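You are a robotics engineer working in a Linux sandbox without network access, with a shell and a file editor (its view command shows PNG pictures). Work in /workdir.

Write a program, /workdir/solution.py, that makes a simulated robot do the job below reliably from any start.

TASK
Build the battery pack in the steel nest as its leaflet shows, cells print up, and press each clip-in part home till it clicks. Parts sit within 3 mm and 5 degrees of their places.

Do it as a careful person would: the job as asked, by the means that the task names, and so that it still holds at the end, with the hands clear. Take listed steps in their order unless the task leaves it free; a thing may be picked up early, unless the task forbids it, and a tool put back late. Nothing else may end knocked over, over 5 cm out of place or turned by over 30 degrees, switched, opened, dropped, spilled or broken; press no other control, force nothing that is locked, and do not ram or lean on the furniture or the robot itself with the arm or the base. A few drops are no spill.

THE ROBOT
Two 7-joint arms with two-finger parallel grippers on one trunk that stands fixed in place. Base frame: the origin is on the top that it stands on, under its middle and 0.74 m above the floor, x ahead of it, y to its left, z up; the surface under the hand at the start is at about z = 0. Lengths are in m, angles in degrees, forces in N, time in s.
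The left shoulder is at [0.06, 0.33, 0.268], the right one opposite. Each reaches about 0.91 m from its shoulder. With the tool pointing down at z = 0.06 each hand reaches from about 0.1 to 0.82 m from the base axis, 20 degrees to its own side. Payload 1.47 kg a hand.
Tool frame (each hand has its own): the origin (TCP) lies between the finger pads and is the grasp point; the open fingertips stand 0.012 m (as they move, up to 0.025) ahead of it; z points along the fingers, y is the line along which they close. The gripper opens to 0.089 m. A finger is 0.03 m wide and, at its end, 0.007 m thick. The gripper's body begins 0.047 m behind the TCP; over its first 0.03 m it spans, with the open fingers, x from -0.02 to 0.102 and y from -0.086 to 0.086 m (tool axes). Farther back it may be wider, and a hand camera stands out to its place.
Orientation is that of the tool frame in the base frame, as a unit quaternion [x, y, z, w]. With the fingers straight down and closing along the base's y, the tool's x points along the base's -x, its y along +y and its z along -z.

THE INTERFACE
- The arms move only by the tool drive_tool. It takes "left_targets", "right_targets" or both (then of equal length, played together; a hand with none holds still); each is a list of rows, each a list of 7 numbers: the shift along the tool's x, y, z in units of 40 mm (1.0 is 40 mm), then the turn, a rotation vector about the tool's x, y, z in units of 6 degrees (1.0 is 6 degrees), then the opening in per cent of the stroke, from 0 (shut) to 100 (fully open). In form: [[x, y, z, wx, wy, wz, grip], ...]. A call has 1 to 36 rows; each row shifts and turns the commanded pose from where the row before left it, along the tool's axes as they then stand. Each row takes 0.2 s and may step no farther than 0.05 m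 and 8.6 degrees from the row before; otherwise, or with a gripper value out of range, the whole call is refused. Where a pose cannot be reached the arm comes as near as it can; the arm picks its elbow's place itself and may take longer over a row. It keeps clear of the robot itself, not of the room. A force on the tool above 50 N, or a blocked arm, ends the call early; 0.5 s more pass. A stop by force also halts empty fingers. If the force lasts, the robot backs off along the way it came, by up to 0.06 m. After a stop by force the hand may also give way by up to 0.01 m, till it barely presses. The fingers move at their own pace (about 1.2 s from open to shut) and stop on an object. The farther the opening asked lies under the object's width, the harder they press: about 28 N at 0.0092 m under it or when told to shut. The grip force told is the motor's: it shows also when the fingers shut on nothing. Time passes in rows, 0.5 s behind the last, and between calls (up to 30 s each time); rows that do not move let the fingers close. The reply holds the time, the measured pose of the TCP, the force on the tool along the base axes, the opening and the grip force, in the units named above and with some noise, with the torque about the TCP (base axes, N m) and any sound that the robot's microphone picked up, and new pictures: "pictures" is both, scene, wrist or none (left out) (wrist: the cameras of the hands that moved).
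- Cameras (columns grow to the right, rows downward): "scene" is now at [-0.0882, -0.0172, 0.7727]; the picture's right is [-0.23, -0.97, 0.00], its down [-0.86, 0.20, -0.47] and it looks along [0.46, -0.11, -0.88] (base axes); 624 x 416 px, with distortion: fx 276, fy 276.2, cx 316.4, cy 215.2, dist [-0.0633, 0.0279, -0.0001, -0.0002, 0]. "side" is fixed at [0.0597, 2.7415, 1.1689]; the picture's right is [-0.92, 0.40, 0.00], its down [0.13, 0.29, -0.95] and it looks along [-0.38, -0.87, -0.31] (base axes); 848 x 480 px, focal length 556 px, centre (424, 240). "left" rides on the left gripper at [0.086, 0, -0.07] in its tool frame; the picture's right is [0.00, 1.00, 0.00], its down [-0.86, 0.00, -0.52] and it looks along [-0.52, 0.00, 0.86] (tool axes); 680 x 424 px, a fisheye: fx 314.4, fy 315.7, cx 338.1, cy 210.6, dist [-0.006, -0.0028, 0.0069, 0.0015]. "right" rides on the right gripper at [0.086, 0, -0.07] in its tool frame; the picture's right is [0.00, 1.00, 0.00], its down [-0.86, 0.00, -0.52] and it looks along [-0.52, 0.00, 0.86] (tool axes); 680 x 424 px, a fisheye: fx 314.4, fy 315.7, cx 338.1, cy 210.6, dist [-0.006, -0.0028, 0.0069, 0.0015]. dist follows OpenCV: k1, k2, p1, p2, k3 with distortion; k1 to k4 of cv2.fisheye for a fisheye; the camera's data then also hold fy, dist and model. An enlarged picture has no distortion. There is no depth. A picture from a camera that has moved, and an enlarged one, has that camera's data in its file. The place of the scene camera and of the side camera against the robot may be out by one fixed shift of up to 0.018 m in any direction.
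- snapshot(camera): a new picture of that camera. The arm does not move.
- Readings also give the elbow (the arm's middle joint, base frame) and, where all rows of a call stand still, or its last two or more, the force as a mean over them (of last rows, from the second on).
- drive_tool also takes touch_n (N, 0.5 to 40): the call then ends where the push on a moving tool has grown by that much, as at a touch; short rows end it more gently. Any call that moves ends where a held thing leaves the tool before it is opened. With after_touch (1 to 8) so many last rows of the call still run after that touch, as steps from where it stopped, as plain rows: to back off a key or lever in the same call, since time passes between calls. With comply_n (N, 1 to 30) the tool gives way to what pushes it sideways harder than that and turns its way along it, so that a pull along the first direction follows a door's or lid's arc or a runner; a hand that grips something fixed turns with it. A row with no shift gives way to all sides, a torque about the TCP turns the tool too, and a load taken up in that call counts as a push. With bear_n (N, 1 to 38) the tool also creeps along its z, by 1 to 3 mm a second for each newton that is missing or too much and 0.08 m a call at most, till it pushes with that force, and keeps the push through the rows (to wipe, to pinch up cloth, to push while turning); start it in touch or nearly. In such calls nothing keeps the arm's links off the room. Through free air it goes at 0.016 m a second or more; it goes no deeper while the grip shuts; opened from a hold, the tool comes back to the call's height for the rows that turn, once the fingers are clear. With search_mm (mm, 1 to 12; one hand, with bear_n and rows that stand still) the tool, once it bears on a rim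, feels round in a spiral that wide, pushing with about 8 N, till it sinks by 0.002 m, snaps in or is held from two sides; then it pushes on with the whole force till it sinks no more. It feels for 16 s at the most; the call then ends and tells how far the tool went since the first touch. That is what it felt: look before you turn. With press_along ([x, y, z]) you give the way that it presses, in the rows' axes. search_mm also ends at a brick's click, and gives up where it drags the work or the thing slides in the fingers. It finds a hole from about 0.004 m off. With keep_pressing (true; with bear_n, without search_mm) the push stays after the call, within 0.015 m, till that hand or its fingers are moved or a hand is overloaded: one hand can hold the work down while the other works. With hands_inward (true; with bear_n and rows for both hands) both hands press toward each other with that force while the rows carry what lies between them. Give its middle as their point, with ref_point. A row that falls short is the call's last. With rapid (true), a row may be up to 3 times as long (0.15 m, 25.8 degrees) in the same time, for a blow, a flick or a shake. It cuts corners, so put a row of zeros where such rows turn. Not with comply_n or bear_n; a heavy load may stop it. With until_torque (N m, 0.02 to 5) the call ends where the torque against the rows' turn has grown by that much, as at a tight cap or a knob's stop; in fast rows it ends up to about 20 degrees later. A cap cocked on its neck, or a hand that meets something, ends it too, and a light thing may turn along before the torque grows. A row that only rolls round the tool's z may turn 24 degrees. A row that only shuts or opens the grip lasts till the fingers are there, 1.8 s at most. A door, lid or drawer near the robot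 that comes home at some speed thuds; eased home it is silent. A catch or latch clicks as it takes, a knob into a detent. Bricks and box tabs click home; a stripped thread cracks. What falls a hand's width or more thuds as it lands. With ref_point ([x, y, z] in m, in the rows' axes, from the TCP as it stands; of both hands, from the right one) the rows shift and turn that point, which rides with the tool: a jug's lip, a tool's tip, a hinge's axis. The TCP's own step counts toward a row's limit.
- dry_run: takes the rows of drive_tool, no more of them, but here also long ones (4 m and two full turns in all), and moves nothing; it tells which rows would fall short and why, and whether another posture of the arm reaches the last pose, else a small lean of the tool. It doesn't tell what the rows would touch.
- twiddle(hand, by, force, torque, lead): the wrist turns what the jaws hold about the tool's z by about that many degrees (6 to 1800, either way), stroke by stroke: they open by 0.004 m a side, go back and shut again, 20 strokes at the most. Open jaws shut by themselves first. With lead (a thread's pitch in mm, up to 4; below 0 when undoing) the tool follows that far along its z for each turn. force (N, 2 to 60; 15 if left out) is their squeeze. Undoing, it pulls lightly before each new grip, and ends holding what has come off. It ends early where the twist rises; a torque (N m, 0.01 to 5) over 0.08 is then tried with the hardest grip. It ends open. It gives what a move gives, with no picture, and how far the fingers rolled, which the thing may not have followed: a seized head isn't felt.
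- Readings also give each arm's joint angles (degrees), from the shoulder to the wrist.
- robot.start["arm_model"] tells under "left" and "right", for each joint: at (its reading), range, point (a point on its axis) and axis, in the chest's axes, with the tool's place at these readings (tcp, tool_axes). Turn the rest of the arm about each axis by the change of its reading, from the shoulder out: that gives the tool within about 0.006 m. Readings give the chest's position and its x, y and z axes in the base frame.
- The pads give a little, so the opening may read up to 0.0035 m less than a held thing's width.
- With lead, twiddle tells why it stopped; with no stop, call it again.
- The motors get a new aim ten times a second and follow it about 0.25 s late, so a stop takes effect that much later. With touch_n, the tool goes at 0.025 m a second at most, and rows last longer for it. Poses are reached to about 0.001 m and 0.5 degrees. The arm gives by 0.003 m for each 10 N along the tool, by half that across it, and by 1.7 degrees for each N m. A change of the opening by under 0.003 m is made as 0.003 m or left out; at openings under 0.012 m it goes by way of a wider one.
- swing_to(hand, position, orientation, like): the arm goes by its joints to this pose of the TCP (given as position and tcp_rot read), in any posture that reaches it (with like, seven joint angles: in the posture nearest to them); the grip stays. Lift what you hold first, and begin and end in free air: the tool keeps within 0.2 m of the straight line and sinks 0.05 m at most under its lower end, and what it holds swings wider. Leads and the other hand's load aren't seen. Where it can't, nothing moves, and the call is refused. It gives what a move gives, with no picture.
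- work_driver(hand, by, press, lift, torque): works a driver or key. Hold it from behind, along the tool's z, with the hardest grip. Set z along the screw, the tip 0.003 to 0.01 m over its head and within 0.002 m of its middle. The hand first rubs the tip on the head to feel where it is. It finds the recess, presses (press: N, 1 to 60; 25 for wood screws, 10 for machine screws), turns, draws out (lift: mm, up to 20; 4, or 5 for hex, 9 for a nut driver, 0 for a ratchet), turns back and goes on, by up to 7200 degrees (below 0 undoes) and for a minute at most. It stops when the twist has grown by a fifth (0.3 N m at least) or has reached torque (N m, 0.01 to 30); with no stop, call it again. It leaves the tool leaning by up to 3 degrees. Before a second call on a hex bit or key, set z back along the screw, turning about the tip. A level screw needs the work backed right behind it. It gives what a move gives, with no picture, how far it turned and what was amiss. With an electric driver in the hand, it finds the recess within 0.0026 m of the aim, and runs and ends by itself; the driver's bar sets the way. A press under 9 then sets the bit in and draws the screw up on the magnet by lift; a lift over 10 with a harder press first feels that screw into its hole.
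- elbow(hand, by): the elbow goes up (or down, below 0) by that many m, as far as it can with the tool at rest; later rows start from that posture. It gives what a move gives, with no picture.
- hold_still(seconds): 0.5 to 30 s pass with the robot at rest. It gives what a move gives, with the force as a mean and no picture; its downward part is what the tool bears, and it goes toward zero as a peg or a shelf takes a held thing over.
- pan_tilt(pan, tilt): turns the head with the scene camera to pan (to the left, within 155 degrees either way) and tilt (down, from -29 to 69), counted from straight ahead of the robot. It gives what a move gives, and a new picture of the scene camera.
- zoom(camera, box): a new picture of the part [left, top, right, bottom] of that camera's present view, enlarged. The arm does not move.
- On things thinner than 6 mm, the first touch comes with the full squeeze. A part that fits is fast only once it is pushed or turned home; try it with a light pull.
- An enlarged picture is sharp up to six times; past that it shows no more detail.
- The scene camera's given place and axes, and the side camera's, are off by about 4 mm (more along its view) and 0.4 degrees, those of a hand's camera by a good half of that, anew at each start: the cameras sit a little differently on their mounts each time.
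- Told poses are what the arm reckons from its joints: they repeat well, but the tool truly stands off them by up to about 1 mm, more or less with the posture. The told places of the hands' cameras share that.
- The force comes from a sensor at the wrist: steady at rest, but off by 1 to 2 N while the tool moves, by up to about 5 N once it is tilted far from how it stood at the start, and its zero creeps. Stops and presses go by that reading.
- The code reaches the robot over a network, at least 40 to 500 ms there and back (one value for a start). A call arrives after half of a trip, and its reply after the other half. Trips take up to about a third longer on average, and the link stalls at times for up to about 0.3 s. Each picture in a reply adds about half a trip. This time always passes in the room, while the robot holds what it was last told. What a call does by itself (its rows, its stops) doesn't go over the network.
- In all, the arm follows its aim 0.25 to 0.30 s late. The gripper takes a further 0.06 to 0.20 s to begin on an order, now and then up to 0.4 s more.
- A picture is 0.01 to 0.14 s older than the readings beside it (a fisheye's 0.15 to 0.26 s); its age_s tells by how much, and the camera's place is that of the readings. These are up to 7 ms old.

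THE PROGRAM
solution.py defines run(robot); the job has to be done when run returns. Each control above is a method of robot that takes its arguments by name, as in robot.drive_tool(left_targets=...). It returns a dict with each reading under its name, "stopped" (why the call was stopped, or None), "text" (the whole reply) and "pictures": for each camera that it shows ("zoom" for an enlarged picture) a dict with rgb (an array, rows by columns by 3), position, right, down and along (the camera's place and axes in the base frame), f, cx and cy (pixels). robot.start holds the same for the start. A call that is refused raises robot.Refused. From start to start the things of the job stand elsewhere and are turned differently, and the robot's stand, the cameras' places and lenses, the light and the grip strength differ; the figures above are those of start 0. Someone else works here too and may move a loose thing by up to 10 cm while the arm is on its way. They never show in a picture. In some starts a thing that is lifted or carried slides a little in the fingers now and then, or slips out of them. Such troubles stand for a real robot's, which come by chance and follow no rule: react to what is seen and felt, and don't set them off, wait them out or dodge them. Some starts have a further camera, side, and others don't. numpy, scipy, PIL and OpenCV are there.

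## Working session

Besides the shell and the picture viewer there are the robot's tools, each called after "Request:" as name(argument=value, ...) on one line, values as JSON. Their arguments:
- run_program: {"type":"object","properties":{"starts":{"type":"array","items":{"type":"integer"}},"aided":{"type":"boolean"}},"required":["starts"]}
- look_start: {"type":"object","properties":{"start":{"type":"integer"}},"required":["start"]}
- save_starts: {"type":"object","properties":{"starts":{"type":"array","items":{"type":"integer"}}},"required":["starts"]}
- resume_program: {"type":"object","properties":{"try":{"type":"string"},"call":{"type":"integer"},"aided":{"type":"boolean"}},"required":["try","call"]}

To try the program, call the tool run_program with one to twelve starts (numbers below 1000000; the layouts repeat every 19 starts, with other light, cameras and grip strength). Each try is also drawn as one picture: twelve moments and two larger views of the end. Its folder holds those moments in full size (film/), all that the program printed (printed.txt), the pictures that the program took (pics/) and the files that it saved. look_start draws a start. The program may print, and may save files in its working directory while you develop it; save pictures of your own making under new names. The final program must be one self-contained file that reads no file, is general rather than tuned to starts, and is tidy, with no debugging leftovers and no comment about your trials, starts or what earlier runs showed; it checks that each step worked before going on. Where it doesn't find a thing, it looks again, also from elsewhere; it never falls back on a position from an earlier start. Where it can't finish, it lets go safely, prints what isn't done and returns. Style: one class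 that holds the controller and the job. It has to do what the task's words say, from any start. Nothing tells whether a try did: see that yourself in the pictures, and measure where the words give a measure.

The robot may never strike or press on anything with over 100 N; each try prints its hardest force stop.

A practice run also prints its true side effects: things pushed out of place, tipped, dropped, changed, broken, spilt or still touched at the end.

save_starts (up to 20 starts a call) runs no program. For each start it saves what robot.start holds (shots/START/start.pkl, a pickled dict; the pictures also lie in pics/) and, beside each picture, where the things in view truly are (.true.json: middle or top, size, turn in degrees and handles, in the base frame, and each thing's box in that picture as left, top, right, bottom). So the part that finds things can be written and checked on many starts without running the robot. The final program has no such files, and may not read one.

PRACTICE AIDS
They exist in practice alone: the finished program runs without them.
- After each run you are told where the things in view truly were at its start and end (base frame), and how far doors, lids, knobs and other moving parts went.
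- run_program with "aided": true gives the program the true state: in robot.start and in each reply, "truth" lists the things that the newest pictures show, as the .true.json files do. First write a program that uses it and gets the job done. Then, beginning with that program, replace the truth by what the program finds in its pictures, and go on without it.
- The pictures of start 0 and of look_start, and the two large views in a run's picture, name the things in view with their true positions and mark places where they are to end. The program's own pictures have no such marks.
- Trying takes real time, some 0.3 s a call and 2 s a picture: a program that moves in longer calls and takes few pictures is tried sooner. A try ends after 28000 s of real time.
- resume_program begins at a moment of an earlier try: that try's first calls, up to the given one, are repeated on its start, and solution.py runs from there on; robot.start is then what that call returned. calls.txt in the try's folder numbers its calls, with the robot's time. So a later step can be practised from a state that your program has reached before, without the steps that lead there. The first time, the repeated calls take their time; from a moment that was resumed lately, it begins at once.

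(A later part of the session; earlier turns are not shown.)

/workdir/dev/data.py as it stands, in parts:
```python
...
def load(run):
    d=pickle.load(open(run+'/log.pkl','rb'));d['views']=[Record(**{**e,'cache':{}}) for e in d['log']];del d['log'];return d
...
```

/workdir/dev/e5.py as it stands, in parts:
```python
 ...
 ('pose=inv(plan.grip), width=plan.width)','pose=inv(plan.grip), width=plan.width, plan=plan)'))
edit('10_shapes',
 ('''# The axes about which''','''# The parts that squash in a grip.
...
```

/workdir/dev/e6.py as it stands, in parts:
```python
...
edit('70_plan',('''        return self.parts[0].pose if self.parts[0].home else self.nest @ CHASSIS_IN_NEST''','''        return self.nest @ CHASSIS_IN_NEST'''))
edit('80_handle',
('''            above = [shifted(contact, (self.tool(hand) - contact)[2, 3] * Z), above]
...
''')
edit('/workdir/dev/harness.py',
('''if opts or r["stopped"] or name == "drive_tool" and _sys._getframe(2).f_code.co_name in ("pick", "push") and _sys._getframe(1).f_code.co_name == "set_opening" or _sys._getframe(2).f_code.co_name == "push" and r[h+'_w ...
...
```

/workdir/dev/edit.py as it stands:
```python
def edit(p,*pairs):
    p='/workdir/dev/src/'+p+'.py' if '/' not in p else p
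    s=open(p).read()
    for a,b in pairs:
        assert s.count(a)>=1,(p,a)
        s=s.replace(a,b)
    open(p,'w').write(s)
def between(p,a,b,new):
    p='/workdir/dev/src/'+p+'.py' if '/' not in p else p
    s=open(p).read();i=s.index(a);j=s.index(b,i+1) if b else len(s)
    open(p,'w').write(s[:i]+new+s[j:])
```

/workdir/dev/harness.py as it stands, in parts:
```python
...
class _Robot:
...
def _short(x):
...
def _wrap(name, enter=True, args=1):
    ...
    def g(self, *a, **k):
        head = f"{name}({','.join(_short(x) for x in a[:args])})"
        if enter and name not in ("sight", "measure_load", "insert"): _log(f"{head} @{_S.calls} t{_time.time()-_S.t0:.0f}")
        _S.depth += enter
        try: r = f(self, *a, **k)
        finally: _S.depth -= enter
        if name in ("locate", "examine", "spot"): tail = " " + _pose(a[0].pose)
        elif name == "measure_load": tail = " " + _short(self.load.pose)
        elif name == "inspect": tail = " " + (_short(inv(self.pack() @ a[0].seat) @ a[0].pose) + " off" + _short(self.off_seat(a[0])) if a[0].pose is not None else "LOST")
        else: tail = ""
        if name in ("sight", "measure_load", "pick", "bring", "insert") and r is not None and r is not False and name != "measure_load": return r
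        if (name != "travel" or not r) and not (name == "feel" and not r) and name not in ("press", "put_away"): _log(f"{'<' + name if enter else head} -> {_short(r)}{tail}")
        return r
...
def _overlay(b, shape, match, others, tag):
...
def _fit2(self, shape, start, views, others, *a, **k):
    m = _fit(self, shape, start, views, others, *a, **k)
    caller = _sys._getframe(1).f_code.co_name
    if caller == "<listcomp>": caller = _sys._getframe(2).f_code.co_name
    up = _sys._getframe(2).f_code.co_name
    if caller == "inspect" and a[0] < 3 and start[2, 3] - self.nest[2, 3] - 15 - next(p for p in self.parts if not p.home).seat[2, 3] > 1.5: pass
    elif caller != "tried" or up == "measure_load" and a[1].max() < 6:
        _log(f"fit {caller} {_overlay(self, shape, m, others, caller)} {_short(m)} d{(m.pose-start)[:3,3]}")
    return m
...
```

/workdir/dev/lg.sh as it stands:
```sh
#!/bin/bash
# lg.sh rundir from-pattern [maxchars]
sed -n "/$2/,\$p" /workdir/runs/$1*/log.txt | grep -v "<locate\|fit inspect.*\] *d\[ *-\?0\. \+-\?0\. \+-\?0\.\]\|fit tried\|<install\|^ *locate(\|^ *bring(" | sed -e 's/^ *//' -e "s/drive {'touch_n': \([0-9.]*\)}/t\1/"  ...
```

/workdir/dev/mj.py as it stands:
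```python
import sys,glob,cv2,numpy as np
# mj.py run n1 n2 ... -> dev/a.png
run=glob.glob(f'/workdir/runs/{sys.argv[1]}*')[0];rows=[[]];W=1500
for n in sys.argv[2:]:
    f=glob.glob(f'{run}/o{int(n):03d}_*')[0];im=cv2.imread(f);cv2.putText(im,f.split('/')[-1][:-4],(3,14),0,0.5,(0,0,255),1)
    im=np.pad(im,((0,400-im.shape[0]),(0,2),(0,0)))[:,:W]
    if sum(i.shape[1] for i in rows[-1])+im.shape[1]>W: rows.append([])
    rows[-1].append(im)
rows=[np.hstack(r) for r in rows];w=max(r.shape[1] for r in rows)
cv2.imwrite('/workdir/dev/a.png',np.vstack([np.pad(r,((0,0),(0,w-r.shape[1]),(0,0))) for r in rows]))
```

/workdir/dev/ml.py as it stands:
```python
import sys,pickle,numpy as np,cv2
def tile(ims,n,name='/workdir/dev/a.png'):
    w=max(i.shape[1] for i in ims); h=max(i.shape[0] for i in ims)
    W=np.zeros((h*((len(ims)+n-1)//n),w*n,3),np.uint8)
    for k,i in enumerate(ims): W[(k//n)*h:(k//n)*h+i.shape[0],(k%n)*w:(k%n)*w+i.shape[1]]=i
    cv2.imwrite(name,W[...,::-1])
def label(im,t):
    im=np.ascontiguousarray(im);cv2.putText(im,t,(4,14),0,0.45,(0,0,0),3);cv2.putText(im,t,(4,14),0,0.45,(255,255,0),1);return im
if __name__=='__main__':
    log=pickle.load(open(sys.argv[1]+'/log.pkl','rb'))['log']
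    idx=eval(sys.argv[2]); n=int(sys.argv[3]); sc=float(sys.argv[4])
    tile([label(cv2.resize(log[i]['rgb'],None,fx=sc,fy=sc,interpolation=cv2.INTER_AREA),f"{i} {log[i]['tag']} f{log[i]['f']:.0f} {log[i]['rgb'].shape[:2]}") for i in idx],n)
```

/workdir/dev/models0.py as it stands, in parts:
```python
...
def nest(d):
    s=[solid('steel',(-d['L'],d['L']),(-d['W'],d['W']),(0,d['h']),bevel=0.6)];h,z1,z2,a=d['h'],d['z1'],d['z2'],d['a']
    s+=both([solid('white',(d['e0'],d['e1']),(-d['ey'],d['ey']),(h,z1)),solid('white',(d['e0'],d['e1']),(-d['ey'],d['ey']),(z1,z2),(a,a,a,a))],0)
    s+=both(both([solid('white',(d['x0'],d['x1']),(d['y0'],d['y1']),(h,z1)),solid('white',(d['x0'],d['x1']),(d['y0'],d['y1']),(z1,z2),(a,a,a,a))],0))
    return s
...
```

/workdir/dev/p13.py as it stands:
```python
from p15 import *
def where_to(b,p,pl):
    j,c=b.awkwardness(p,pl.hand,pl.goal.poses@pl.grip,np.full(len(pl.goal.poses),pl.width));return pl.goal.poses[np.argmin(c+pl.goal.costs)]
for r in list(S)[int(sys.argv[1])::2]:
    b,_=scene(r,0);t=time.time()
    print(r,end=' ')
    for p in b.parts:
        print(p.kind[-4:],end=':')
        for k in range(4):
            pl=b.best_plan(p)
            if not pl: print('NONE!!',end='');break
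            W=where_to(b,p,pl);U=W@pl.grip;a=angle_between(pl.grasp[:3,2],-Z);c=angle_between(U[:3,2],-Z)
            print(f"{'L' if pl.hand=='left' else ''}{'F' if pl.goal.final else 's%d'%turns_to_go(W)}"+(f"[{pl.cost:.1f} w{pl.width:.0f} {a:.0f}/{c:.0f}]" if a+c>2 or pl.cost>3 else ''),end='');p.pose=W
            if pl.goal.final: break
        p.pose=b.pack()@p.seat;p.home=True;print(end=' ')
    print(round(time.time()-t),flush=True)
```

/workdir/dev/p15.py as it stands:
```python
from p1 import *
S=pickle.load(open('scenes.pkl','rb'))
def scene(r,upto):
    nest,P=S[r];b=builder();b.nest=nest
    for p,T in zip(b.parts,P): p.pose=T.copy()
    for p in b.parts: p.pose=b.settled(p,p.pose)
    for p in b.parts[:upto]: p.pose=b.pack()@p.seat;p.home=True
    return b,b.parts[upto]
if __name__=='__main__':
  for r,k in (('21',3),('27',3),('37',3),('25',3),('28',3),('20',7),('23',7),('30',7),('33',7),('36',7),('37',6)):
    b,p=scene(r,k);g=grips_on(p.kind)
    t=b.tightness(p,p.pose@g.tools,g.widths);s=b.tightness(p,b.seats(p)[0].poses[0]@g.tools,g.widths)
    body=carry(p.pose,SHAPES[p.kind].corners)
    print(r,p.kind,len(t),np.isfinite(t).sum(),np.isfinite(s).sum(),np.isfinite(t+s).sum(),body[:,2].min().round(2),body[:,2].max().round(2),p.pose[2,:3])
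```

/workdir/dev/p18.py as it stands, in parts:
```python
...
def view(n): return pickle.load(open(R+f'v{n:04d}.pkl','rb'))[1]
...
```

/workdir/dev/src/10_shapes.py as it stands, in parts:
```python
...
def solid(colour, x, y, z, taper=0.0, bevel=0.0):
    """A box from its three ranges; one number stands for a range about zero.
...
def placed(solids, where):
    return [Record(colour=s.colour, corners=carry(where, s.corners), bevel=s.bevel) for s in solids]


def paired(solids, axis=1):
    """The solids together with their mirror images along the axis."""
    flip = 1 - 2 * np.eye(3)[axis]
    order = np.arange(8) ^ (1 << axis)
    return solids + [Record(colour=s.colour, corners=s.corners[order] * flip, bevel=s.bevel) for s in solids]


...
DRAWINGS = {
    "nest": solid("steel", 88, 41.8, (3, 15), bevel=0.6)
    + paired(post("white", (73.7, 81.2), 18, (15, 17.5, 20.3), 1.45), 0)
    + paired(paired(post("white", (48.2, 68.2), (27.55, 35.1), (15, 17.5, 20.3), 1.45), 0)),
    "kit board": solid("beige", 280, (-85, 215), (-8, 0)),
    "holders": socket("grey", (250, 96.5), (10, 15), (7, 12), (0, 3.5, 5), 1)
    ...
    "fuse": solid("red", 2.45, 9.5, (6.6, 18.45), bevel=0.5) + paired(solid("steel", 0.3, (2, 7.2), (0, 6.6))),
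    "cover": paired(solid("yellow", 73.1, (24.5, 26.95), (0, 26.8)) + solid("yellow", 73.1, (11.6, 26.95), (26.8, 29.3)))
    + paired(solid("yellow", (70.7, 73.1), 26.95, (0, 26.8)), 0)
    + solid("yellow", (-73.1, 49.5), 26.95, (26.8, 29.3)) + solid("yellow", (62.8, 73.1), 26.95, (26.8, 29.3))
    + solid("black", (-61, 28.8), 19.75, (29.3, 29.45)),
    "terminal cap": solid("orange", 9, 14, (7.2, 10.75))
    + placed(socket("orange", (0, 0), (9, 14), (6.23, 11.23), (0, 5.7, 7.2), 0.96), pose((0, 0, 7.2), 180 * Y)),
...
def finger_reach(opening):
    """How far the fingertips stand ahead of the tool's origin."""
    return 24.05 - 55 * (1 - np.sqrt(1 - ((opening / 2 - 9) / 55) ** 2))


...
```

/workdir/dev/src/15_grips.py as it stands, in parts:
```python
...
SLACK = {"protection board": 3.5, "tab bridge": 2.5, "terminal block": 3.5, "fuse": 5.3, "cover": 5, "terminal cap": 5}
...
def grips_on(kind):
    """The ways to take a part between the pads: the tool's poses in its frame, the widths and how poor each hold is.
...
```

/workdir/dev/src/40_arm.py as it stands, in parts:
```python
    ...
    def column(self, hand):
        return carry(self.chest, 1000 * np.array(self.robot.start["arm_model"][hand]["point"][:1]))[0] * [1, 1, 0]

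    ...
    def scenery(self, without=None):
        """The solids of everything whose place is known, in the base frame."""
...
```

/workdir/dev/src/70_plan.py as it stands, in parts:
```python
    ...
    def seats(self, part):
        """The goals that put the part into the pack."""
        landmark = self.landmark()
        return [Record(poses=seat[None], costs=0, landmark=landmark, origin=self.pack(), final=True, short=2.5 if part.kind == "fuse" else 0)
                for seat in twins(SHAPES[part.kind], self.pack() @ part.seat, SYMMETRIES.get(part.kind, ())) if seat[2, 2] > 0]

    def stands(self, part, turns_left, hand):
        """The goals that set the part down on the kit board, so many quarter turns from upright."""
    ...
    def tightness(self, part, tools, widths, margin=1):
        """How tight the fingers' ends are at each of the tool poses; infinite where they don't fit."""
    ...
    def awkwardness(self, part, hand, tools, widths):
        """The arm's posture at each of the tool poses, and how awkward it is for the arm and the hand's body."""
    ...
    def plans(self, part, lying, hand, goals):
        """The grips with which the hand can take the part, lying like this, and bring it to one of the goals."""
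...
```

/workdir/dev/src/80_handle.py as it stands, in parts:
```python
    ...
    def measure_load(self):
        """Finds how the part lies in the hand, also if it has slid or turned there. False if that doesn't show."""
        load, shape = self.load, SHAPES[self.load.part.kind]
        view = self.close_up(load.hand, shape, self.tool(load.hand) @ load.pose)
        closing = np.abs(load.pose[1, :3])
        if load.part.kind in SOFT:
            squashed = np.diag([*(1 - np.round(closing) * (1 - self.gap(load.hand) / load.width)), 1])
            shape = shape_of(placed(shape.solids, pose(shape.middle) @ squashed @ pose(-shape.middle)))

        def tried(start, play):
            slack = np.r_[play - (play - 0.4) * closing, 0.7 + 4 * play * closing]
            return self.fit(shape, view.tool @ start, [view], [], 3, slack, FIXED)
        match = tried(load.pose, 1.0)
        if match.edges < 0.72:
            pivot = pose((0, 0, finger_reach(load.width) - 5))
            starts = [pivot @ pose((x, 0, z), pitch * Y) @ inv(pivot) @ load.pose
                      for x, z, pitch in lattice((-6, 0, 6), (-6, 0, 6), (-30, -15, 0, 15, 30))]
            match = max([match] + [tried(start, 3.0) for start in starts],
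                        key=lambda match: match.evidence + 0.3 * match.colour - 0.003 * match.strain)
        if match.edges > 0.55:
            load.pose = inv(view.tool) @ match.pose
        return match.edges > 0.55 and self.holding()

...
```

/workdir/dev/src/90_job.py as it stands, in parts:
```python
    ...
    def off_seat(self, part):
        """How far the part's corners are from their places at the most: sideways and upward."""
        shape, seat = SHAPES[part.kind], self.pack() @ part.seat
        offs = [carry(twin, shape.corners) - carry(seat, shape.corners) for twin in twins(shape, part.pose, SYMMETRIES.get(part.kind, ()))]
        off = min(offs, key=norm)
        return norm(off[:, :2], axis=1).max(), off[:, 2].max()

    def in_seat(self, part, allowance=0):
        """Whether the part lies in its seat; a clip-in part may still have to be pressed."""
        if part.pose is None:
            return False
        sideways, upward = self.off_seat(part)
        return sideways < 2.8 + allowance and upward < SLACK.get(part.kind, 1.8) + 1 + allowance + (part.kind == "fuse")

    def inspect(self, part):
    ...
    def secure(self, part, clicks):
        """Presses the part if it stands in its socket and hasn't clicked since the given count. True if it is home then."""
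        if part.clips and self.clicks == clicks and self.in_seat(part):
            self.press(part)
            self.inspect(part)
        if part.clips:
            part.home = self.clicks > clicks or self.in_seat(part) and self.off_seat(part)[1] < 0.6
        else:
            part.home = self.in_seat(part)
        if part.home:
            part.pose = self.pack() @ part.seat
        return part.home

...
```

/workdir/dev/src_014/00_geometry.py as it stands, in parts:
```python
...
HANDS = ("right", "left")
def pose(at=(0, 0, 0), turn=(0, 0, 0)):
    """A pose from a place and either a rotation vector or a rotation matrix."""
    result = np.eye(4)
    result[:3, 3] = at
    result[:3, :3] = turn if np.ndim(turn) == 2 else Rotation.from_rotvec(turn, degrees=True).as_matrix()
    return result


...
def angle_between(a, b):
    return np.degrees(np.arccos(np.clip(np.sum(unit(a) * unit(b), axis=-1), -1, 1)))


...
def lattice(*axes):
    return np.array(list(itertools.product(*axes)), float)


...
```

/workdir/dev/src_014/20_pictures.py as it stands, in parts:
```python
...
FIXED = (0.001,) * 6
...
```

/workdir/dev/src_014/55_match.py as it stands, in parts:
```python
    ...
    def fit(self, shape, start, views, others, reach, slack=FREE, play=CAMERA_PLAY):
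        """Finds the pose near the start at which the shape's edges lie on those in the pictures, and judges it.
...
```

View /workdir/runs/015_start19/film.png

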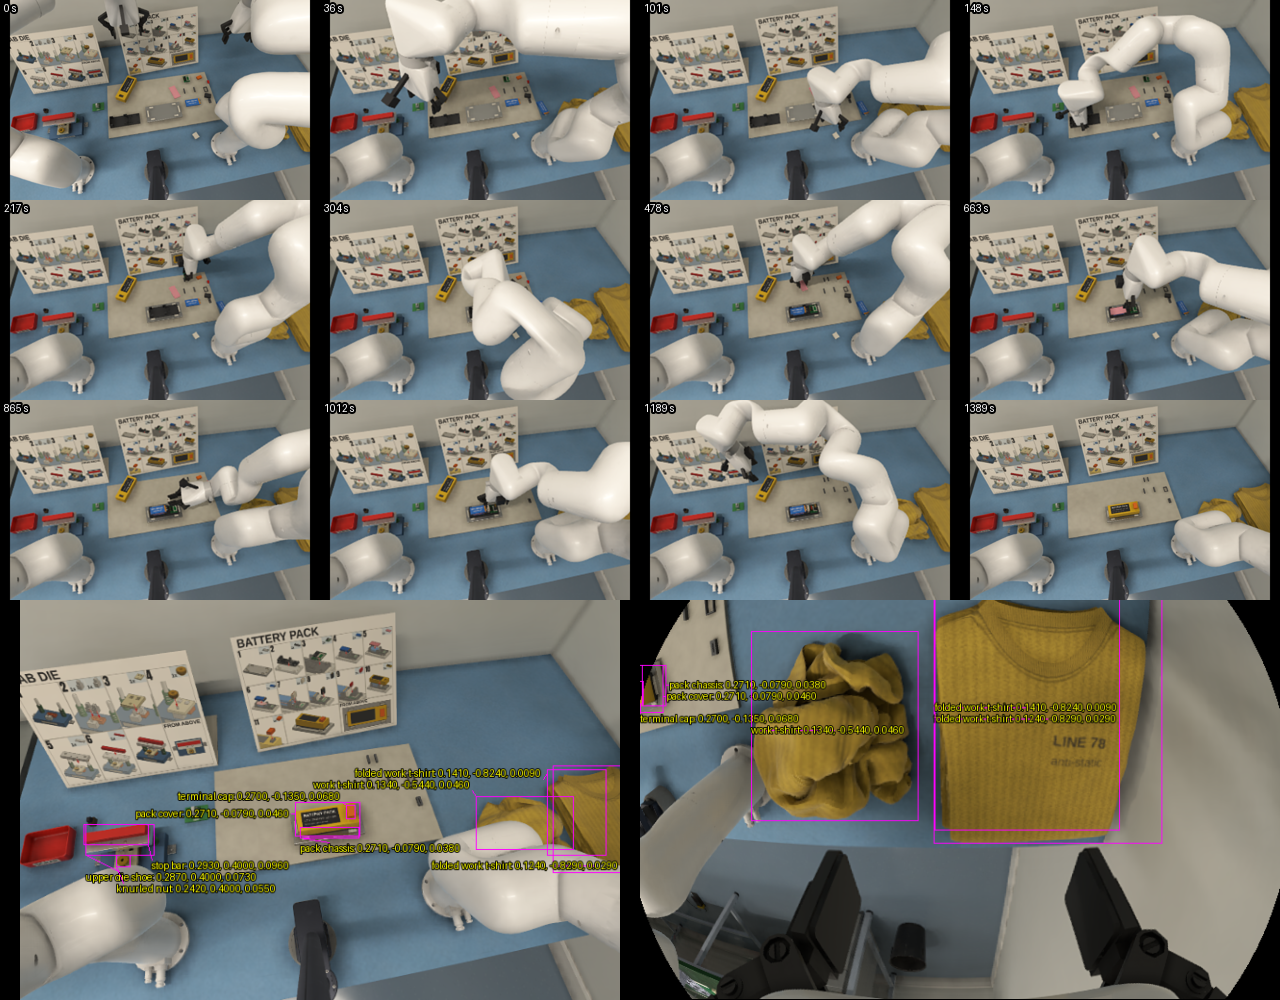

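```bash
cd /workdir/dev; python mj.py 015_start19 12 14 16 18 9; python - <<'EOF'
import pickle
T=pickle.load(open('/workdir/runs/015_start19/truth.pkl','rb'))
for n in ('pack cover','terminal cap','pack chassis'):
    last=None
    for c,t in T.get(n,[]):
        s={k:v for k,v in t.items() if k not in('name','box','boxes')}
        k=str(s.get('middle'))+str(s.get('size'))+str(s.get('turn'))
        if k!=last: print(n,c,str(s)[:200])
        last=k
EOF
```

```text
pack cover 752 {'centre': [0.437, 0.092, 0.023], 'size': [0.146, 0.054, 0.03], 'yaw': 149.0, 'tilt': 0, 'foot_top_z': [0.008, 0.038]}
terminal cap 752 {'centre': [0.447, -0.315, 0.014], 'size': [0.018, 0.028, 0.011], 'yaw': 16.0, 'tilt': 0, 'foot_top_z': [0.008, 0.019]}
pack chassis 752 {'centre': [0.271, -0.08, 0.038], 'size': [0.146, 0.054, 0.03], 'yaw': -90.0, 'tilt': 0, 'foot_top_z': [0.023, 0.053]}
```

View /workdir/dev/a.png

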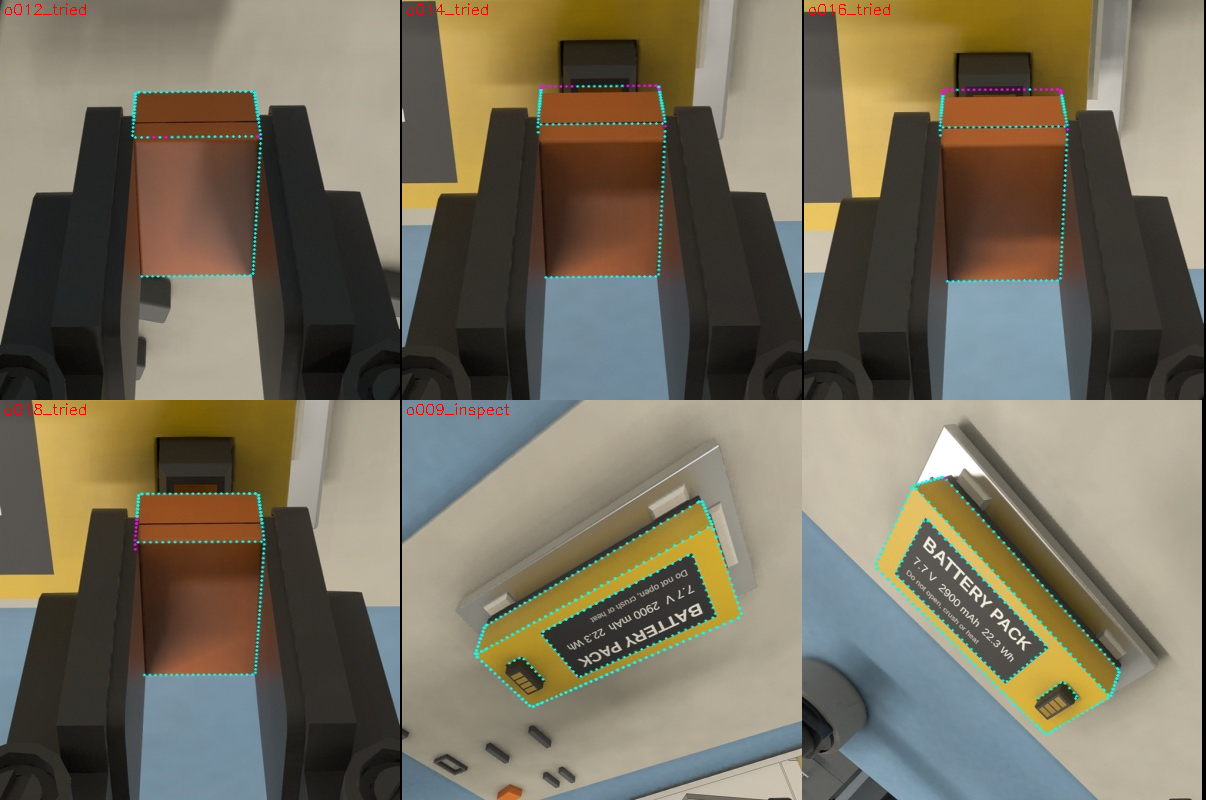

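```bash
cd /workdir/dev; python - <<'EOF'
import pickle
T=pickle.load(open('/workdir/runs/015_start19/truth.pkl','rb'))
for n in ('pack cover','terminal cap','pack chassis'):
    last=None
    for c,t in T.get(n,[]):
        k=str([t.get(q) for q in ('centre','yaw','tilt','foot_top_z')])
        if k!=last and c>780: print(n,c,k)
        last=k
EOF
cat p1.py | head -40; cat data.py | head -60
```

```text
pack cover 781 [[0.271, -0.08, 0.05], -90.0, 0, [0.035, 0.064]]
pack cover 782 [[0.271, -0.08, 0.047], -90.0, 0, [0.032, 0.062]]
pack cover 800 [[0.271, -0.079, 0.047], -90.0, 0, [0.032, 0.062]]
pack cover 803 [[0.271, -0.079, 0.046], -90.0, 0, [0.031, 0.061]]
pack cover 804 [[0.271, -0.08, 0.046], -90.0, 0, [0.031, 0.061]]
pack cover 873 [[0.271, -0.079, 0.046], -90.0, 0, [0.031, 0.061]]
terminal cap 832 [[0.448, -0.315, 0.014], 17.0, 0, [0.008, 0.019]]
terminal cap 833 [[0.448, -0.315, 0.044], 17.0, 0, [0.038, 0.049]]
terminal cap 837 [[0.27, -0.136, 0.084], 90.0, 0, [0.078, 0.089]]
terminal cap 838 [[0.271, -0.136, 0.084], 90.0, 0, [0.078, 0.089]]
terminal cap 843 [[0.271, -0.137, 0.085], 91.0, 7, [0.078, 0.092]]
terminal cap 849 [[0.27, -0.136, 0.083], 91.0, 2, [0.077, 0.089]]
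terminal cap 856 [[0.27, -0.136, 0.072], 91.0, 2, [0.066, 0.078]]
terminal cap 857 [[0.27, -0.136, 0.069], 89.0, 0, [0.063, 0.074]]
terminal cap 872 [[0.271, -0.135, 0.069], 89.0, 0, [0.063, 0.074]]
terminal cap 876 [[0.271, -0.135, 0.068], 89.0, 0, [0.063, 0.074]]
terminal cap 878 [[0.271, -0.135, 0.067], 89.0, 0, [0.062, 0.073]]
terminal cap 879 [[0.27, -0.135, 0.068], 89.0, 0, [0.062, 0.073]]
pack chassis 801 [[0.271, -0.079, 0.038], -90.0, 0, [0.023, 0.053]]
pack chassis 804 [[0.271, -0.08, 0.038], -90.0, 0, [0.023, 0.053]]
pack chassis 873 [[0.271, -0.079, 0.038], -90.0, 0, [0.023, 0.053]]
from data import *
import time
exec(source())
np.set_printoptions(suppress=True,linewidth=200,precision=2)
START=pickle.load(open('/workdir/shots/0/start.pkl','rb'))
def builder(): return PackBuilder(Record(start=START))
CAL=pickle.load(open('/workdir/dev/cal2.pkl','rb'))
def setup(run):
    d=load(run);b=builder();V=d['views']
    for v in V: v.camera=v.told@CAL[run]['cal'];v.screens=finger_solids(v.opening)+HAND_BODY[:1];v.distance=norm(v.camera[:3,3]-v.target)
    b.nest=b.fit(SHAPES['nest'],d['nest'],V[9:13],[],5,LEVEL).pose
    b.whites['right']=[pickle.load(open('/workdir/dev/white.pkl','rb'))[run[-2:]]]
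    return b,V,d
def overlay(b,shape,T,v,others=[],size=300,gam=0.8):
    tr=b.trace(shape,T,v,b.in_sight(shape,T,v,b.screens(v,others),shape.edges.points),shape.size/300)
    im=(255*(v.rgb/255.)**gam).astype(np.uint8)
    if tr is None: return cv2.resize(im,(size,size))
    c=(tr.at.min(0)+tr.at.max(0))/2;h=(tr.at.max(0)-tr.at.min(0)).max()/2*1.15;sc=size/2/h
    im=cv2.warpAffine(im,np.array([[sc,0,size/2-sc*c[0]],[0,sc,size/2-sc*c[1]]]),(size,size),flags=cv2.INTER_AREA)
    sup=np.max(tr.strengths*np.exp(-0.5*(tr.offsets/1.3)**2),1)
    for q,s in zip((tr.at-c)*sc+size/2,sup): cv2.circle(im,(int(q[0]*16),int(q[1]*16)),12,(0,255,255) if s>0.25 else (255,0,255),-1,cv2.LINE_AA,4)
    return im
import sys,pickle,glob,numpy as np,cv2
sys.path.insert(0,'/workdir/dev')
from ml import tile,label
from types import SimpleNamespace as Record
RUNS=sorted(glob.glob('/workdir/runs/009_start19')+glob.glob('/workdir/runs/010_start*'))
def load(run):
    d=pickle.load(open(run+'/log.pkl','rb'));d['views']=[Record(**{**e,'cache':{}}) for e in d['log']];del d['log'];return d
def source(*nums):
    return ''.join(open(f).read() for f in sorted(glob.glob('/workdir/dev/src/*.py')) if not nums or f.split('/')[-1][:2] in nums)
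```

```bash
cd /workdir/dev; cat > e7.py <<'EOF'
from edit import *
edit('10_shapes',
('''paired(solid("yellow", 73.1, (24.5, 26.95), (0, 26.8)) + solid("yellow", 73.1, (11.6, 26.95), (26.8, 29.3)))
    + paired(solid("yellow", (70.7, 73.1), 26.95, (0, 26.8)), 0)
    + solid("yellow", (-73.1, 49.5), 26.95, (26.8, 29.3)) + solid("yellow", (62.8, 73.1), 26.95, (26.8, 29.3))
    + solid("black", (-61, 28.8), 19.75, (29.3, 29.45)),''',
'''paired(solid("yellow", 73.1, (24.5, 26.95), (0, 27.3)) + solid("yellow", 73.1, (11.6, 26.95), (27.3, 29.8)))
    + paired(solid("yellow", (70.7, 73.1), 26.95, (0, 27.3)), 0)
    + solid("yellow", (-73.1, 49.5), 26.95, (27.3, 29.8)) + solid("yellow", (62.8, 73.1), 26.95, (27.3, 29.8))
    + solid("black", (-61, 28.8), 19.75, (29.8, 29.95)),'''),
('solid("orange", 9, 14, (7.2, 10.75))','solid("orange", 9.05, 14.05, (7.2, 10.75))'))
between('80_handle','        def tried(start, play)','        if match.edges > 0.55:\n            load.pose','''        def best_of(slides, play):
            pivot, slack = pose((0, 0, finger_reach(load.width) - 5)), np.r_[play - (play - 0.4) * closing, 0.7 + 4 * play * closing]
            starts = [view.tool @ pivot @ pose((x, 0, z), pitch * Y) @ inv(pivot) @ load.pose for x, z, pitch in slides]
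            return max((self.fit(shape, start, [view], [], 3, slack, FIXED) for start in starts),
                       key=lambda match: match.evidence + 0.3 * match.colour - 0.003 * match.strain)
        match = best_of([(0, 0, 0)], 1.0)
        if match.edges < 0.85 or match.strain > 3:
            match = best_of([(0, 0, 0), (-2.5, 0, 0), (2.5, 0, 0), (0, 0, -7), (0, 0, 7)], 1.5)
        if match.edges < 0.72:
            match = best_of(lattice((-6, 0, 6), (-6, 0, 6), (-30, -15, 0, 15, 30)), 3.0)
''')
edit('90_job',
('''        """How far the part's corners are from their places at the most: sideways and upward."""''','''        """How far each of the part's corners is from its place."""'''),
('''        off = min(offs, key=norm)
        return norm(off[:, :2], axis=1).max(), off[:, 2].max()
''','''        return min(offs, key=norm)
'''),
('''        sideways, upward = self.off_seat(part)
        return sideways < 2.8 + allowance and upward < SLACK.get(part.kind, 1.8) + 1 + allowance + (part.kind == "fuse")
''','''        off = self.off_seat(part)
        return norm(off[:, :2], axis=1).max() < 2.8 + allowance and off[:, 2].max() < 1.3 * SLACK.get(part.kind, 2.2) + allowance
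'''),
('self.off_seat(part)[1] < 0.6','self.off_seat(part)[:, 2].mean() < 0.6'))
edit('/workdir/dev/harness.py',
('''_short(self.off_seat(a[0]))''','''f"{norm(self.off_seat(a[0])[:, :2], axis=1).max():.1f},{self.off_seat(a[0])[:, 2].max():.1f}"'''),
('''elif caller != "tried" or up == "measure_load" and a[1].max() < 6:''','''elif caller not in ("tried", "<genexpr>") or caller == "<genexpr>" and np.allclose(start, views[0].tool @ self.load.pose) and a[1].max() < 5:'''),
('''{_overlay(self, shape, m, others, caller)}''','''{_overlay(self, shape, m, others, caller.strip('<>'))}'''))
EOF
python e7.py; sed -i 's/fit tried/fit <genexpr> o[0-9]* e0.[89]/' lg.sh; (python p13.py 0 > o0.txt &  python p13.py 1 > o1.txt; wait); cat o0.txt o1.txt
```

```text
19 ssis:F oard:F cell:F  pad:F cell:F[4.4 w36 14/0] idge:s1[9.8 w23 0/0]F[7.4 w28 20/70] lock:F[4.1 w22 40/50] fuse:F[11.6 w19 25/65] over:F  cap:F 46
21 ssis:F oard:F cell:F[1.8 w36 20/20]  pad:F cell:F idge:F[6.1 w28 55/35] lock:F[4.8 w22 40/50] fuse:s1[9.9 w19 0/0]Ls0[12.6 w19 60/30]F[3.2 w19 10/10] over:F  cap:F 24
24 ssis:F oard:F cell:F  pad:F cell:F[2.4 w36 2/10] idge:F[6.0 w28 55/35] lock:F[2.3 w22 36/40] fuse:s1[10.5 w19 0/0]s0[12.8 w19 60/30]F[3.6 w19 15/15] over:F  cap:F[3.2 w28 16/40] 33
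27 ssis:F[0.8 w54 5/0] oard:F cell:F[2.2 w36 15/15]  pad:F cell:F idge:s0[7.0 w28 50/40]F[1.6 w28 5/5] lock:F[5.3 w22 45/45] fuse:s0[13.0 w19 60/30]F[3.2 w19 10/10] over:F  cap:F 22
30 ssis:F[0.4 w54 5/0] oard:F cell:F  pad:F cell:F idge:s0[7.1 w28 50/40]F[1.6 w28 5/5] lock:F fuse:NONE!! over:F  cap:F[2.3 w18 14/25] 28
33 ssis:F[0.6 w54 5/0] oard:F cell:F[2.6 w36 12/20]  pad:F cell:F idge:s0[10.2 w28 55/35]F[1.1 w28 5/5] lock:F[7.7 w22 50/40] fuse:s1[17.0 w19 29/25]s1[9.4 w19 0/0]s1[9.4 w19 0/0]s1[9.4 w19 0/0] over:F  cap:F 31
37 ssis:F oard:F cell:F  pad:F cell:F[2.2 w36 20/20] idge:F[7.2 w28 25/65] lock:F[8.8 w22 65/30] fuse:s0[9.8 w19 60/30]F[3.6 w19 15/15] over:F  cap:F[1.3 w18 10/10] 28
20 ssis:F oard:F cell:F[1.0 w36 10/10]  pad:F cell:F idge:s1[9.6 w23 0/0]s0[7.1 w28 50/40]F[1.1 w28 5/5] lock:F[2.8 w22 46/30] fuse:s1[11.6 w18 0/0]s0[12.1 w19 60/30]F[3.2 w19 10/10] over:F  cap:F[2.6 w18 16/30] 51
23 ssis:F[0.2 w54 6/0] oard:F cell:F[1.4 w36 7/0]  pad:F[1.5 w36 4/0] cell:F idge:s0[8.0 w28 45/45]F[1.1 w28 5/5] lock:F fuse:s1[14.9 w18 0/0]s0[12.1 w19 60/30]F[3.2 w19 10/10] over:F  cap:F 27
25 ssis:F oard:F cell:F[3.0 w36 15/15]  pad:F cell:F[3.7 w36 12/0] idge:F[9.2 w28 35/55] lock:F[3.2 w22 45/30] fuse:Ls0[10.3 w19 60/30]F[4.3 w19 0/0] over:F  cap:F[2.4 w28 15/25] 32
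28 ssis:F oard:F cell:F[1.4 w36 5/5]  pad:s0[9.4 w36 0/0]F cell:F idge:F[5.9 w28 55/35] lock:F[7.2 w22 40/50] fuse:s0[12.5 w19 60/30]F[2.8 w19 10/10] over:F  cap:s1[9.7 w28 30/60]F[5.3 w28 40/50] 31
31 ssis:F oard:F cell:F[4.4 w36 21/25]  pad:F cell:F idge:F[4.3 w28 52/15] lock:F[8.4 w22 57/55] fuse:s1[11.7 w19 0/0]s0[12.1 w19 60/30]F[3.2 w19 10/10] over:F  cap:F[4.0 w18 18/0] 23
36 ssis:F[0.7 w54 5/0] oard:F cell:F  pad:F cell:F idge:s1[11.6 w28 10/10]F[7.0 w28 20/70] lock:F[6.1 w22 35/55] fuse:s1[10.2 w5 0/0]s0[8.8 w5 25/65]F[3.3 w19 10/10] over:F  cap:F[1.8 w28 6/30] 34
```

```bash
cd /workdir/dev; cat > p20.py <<'EOF'
from p15 import *
from p13f import where_to
def draw(b,p,name):
    im=np.full((700,900,3),255,np.uint8)
    def px(q): return np.int32(np.c_[450-q[:,1]-280,650-q[:,0]])
    for s in sorted(b.scenery(),key=lambda s:s.corners[:,2].max()):
        h=cv2.convexHull(px(s.corners));g=int(max(0,230-4*s.corners[:,2].max()))
        cv2.fillConvexPoly(im,h,(g,g,g))
    for s in placed(DRAWINGS[p.kind],p.pose): cv2.fillConvexPoly(im,cv2.convexHull(px(s.corners)),(0,0,255))
    for h in HANDS: cv2.circle(im,tuple(map(int,px(b.column(h)[None])[0])),55,(255,0,0),2)
    cv2.putText(im,name,(5,20),0,0.7,(0,0,0));return im
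ims=[]
for r in ('30','33'):
    b,p=scene(r,7);g=grips_on(p.kind);ims.append(draw(b,p,r))
    print(r,'nest',b.nest[:3,3],'fuse',p.pose[:3,3],(inv(b.nest)@p.pose)[:3,3],p.pose[2,:3])
    t=b.tightness(p,p.pose@g.tools,g.widths);print(' ok grips',np.isfinite(t).sum(),set(g.widths[np.isfinite(t)].round(1)))
    for h in HANDS:
        for nm,goals in (('seat',b.seats(p)),('s0',b.stands(p,0,h)),('s1',b.stands(p,1,h))):
            pl=b.plans(p,p.pose,h,goals);print(' ',h,nm,len(pl),[ (round(q.cost,1),round(q.width),round(angle_between(q.grasp[:3,2],-Z))) for q in sorted(pl,key=lambda q:q.cost)[:3]])
cv2.imwrite('a.png',np.hstack(ims)[::1,::1])
EOF
cat > p13f.py <<'EOF'
import numpy as np
def where_to(b,p,pl):
    j,c=b.awkwardness(p,pl.hand,pl.goal.poses@pl.grip,np.full(len(pl.goal.poses),pl.width));return pl.goal.poses[np.argmin(c+pl.goal.costs)]
EOF
python p20.py
```

```text
30 nest [ 270. -130.    8.] fuse [ 489.65 -399.02    7.07] [269.02 219.65  -0.93] [ 0.9  -0.44 -0.04]
 ok grips 0 set()
  right seat 0 []
  right s0 0 []
  right s1 0 []
  left seat 0 []
  left s0 0 []
  left s1 0 []
33 nest [270. -80.   8.] fuse [ 342.27 -369.23    4.68] [289.23  72.27  -3.32] [ 0.82 -0.48  0.31]
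 ok grips 5 {np.float64(18.4), np.float64(19.0)}
  right seat 0 []
  right s0 0 []
  right s1 2 [(np.float64(11.0), 19, 29), (np.float64(11.0), 19, 29)]
  left seat 0 []
  left s0 0 []
  left s1 0 []
```

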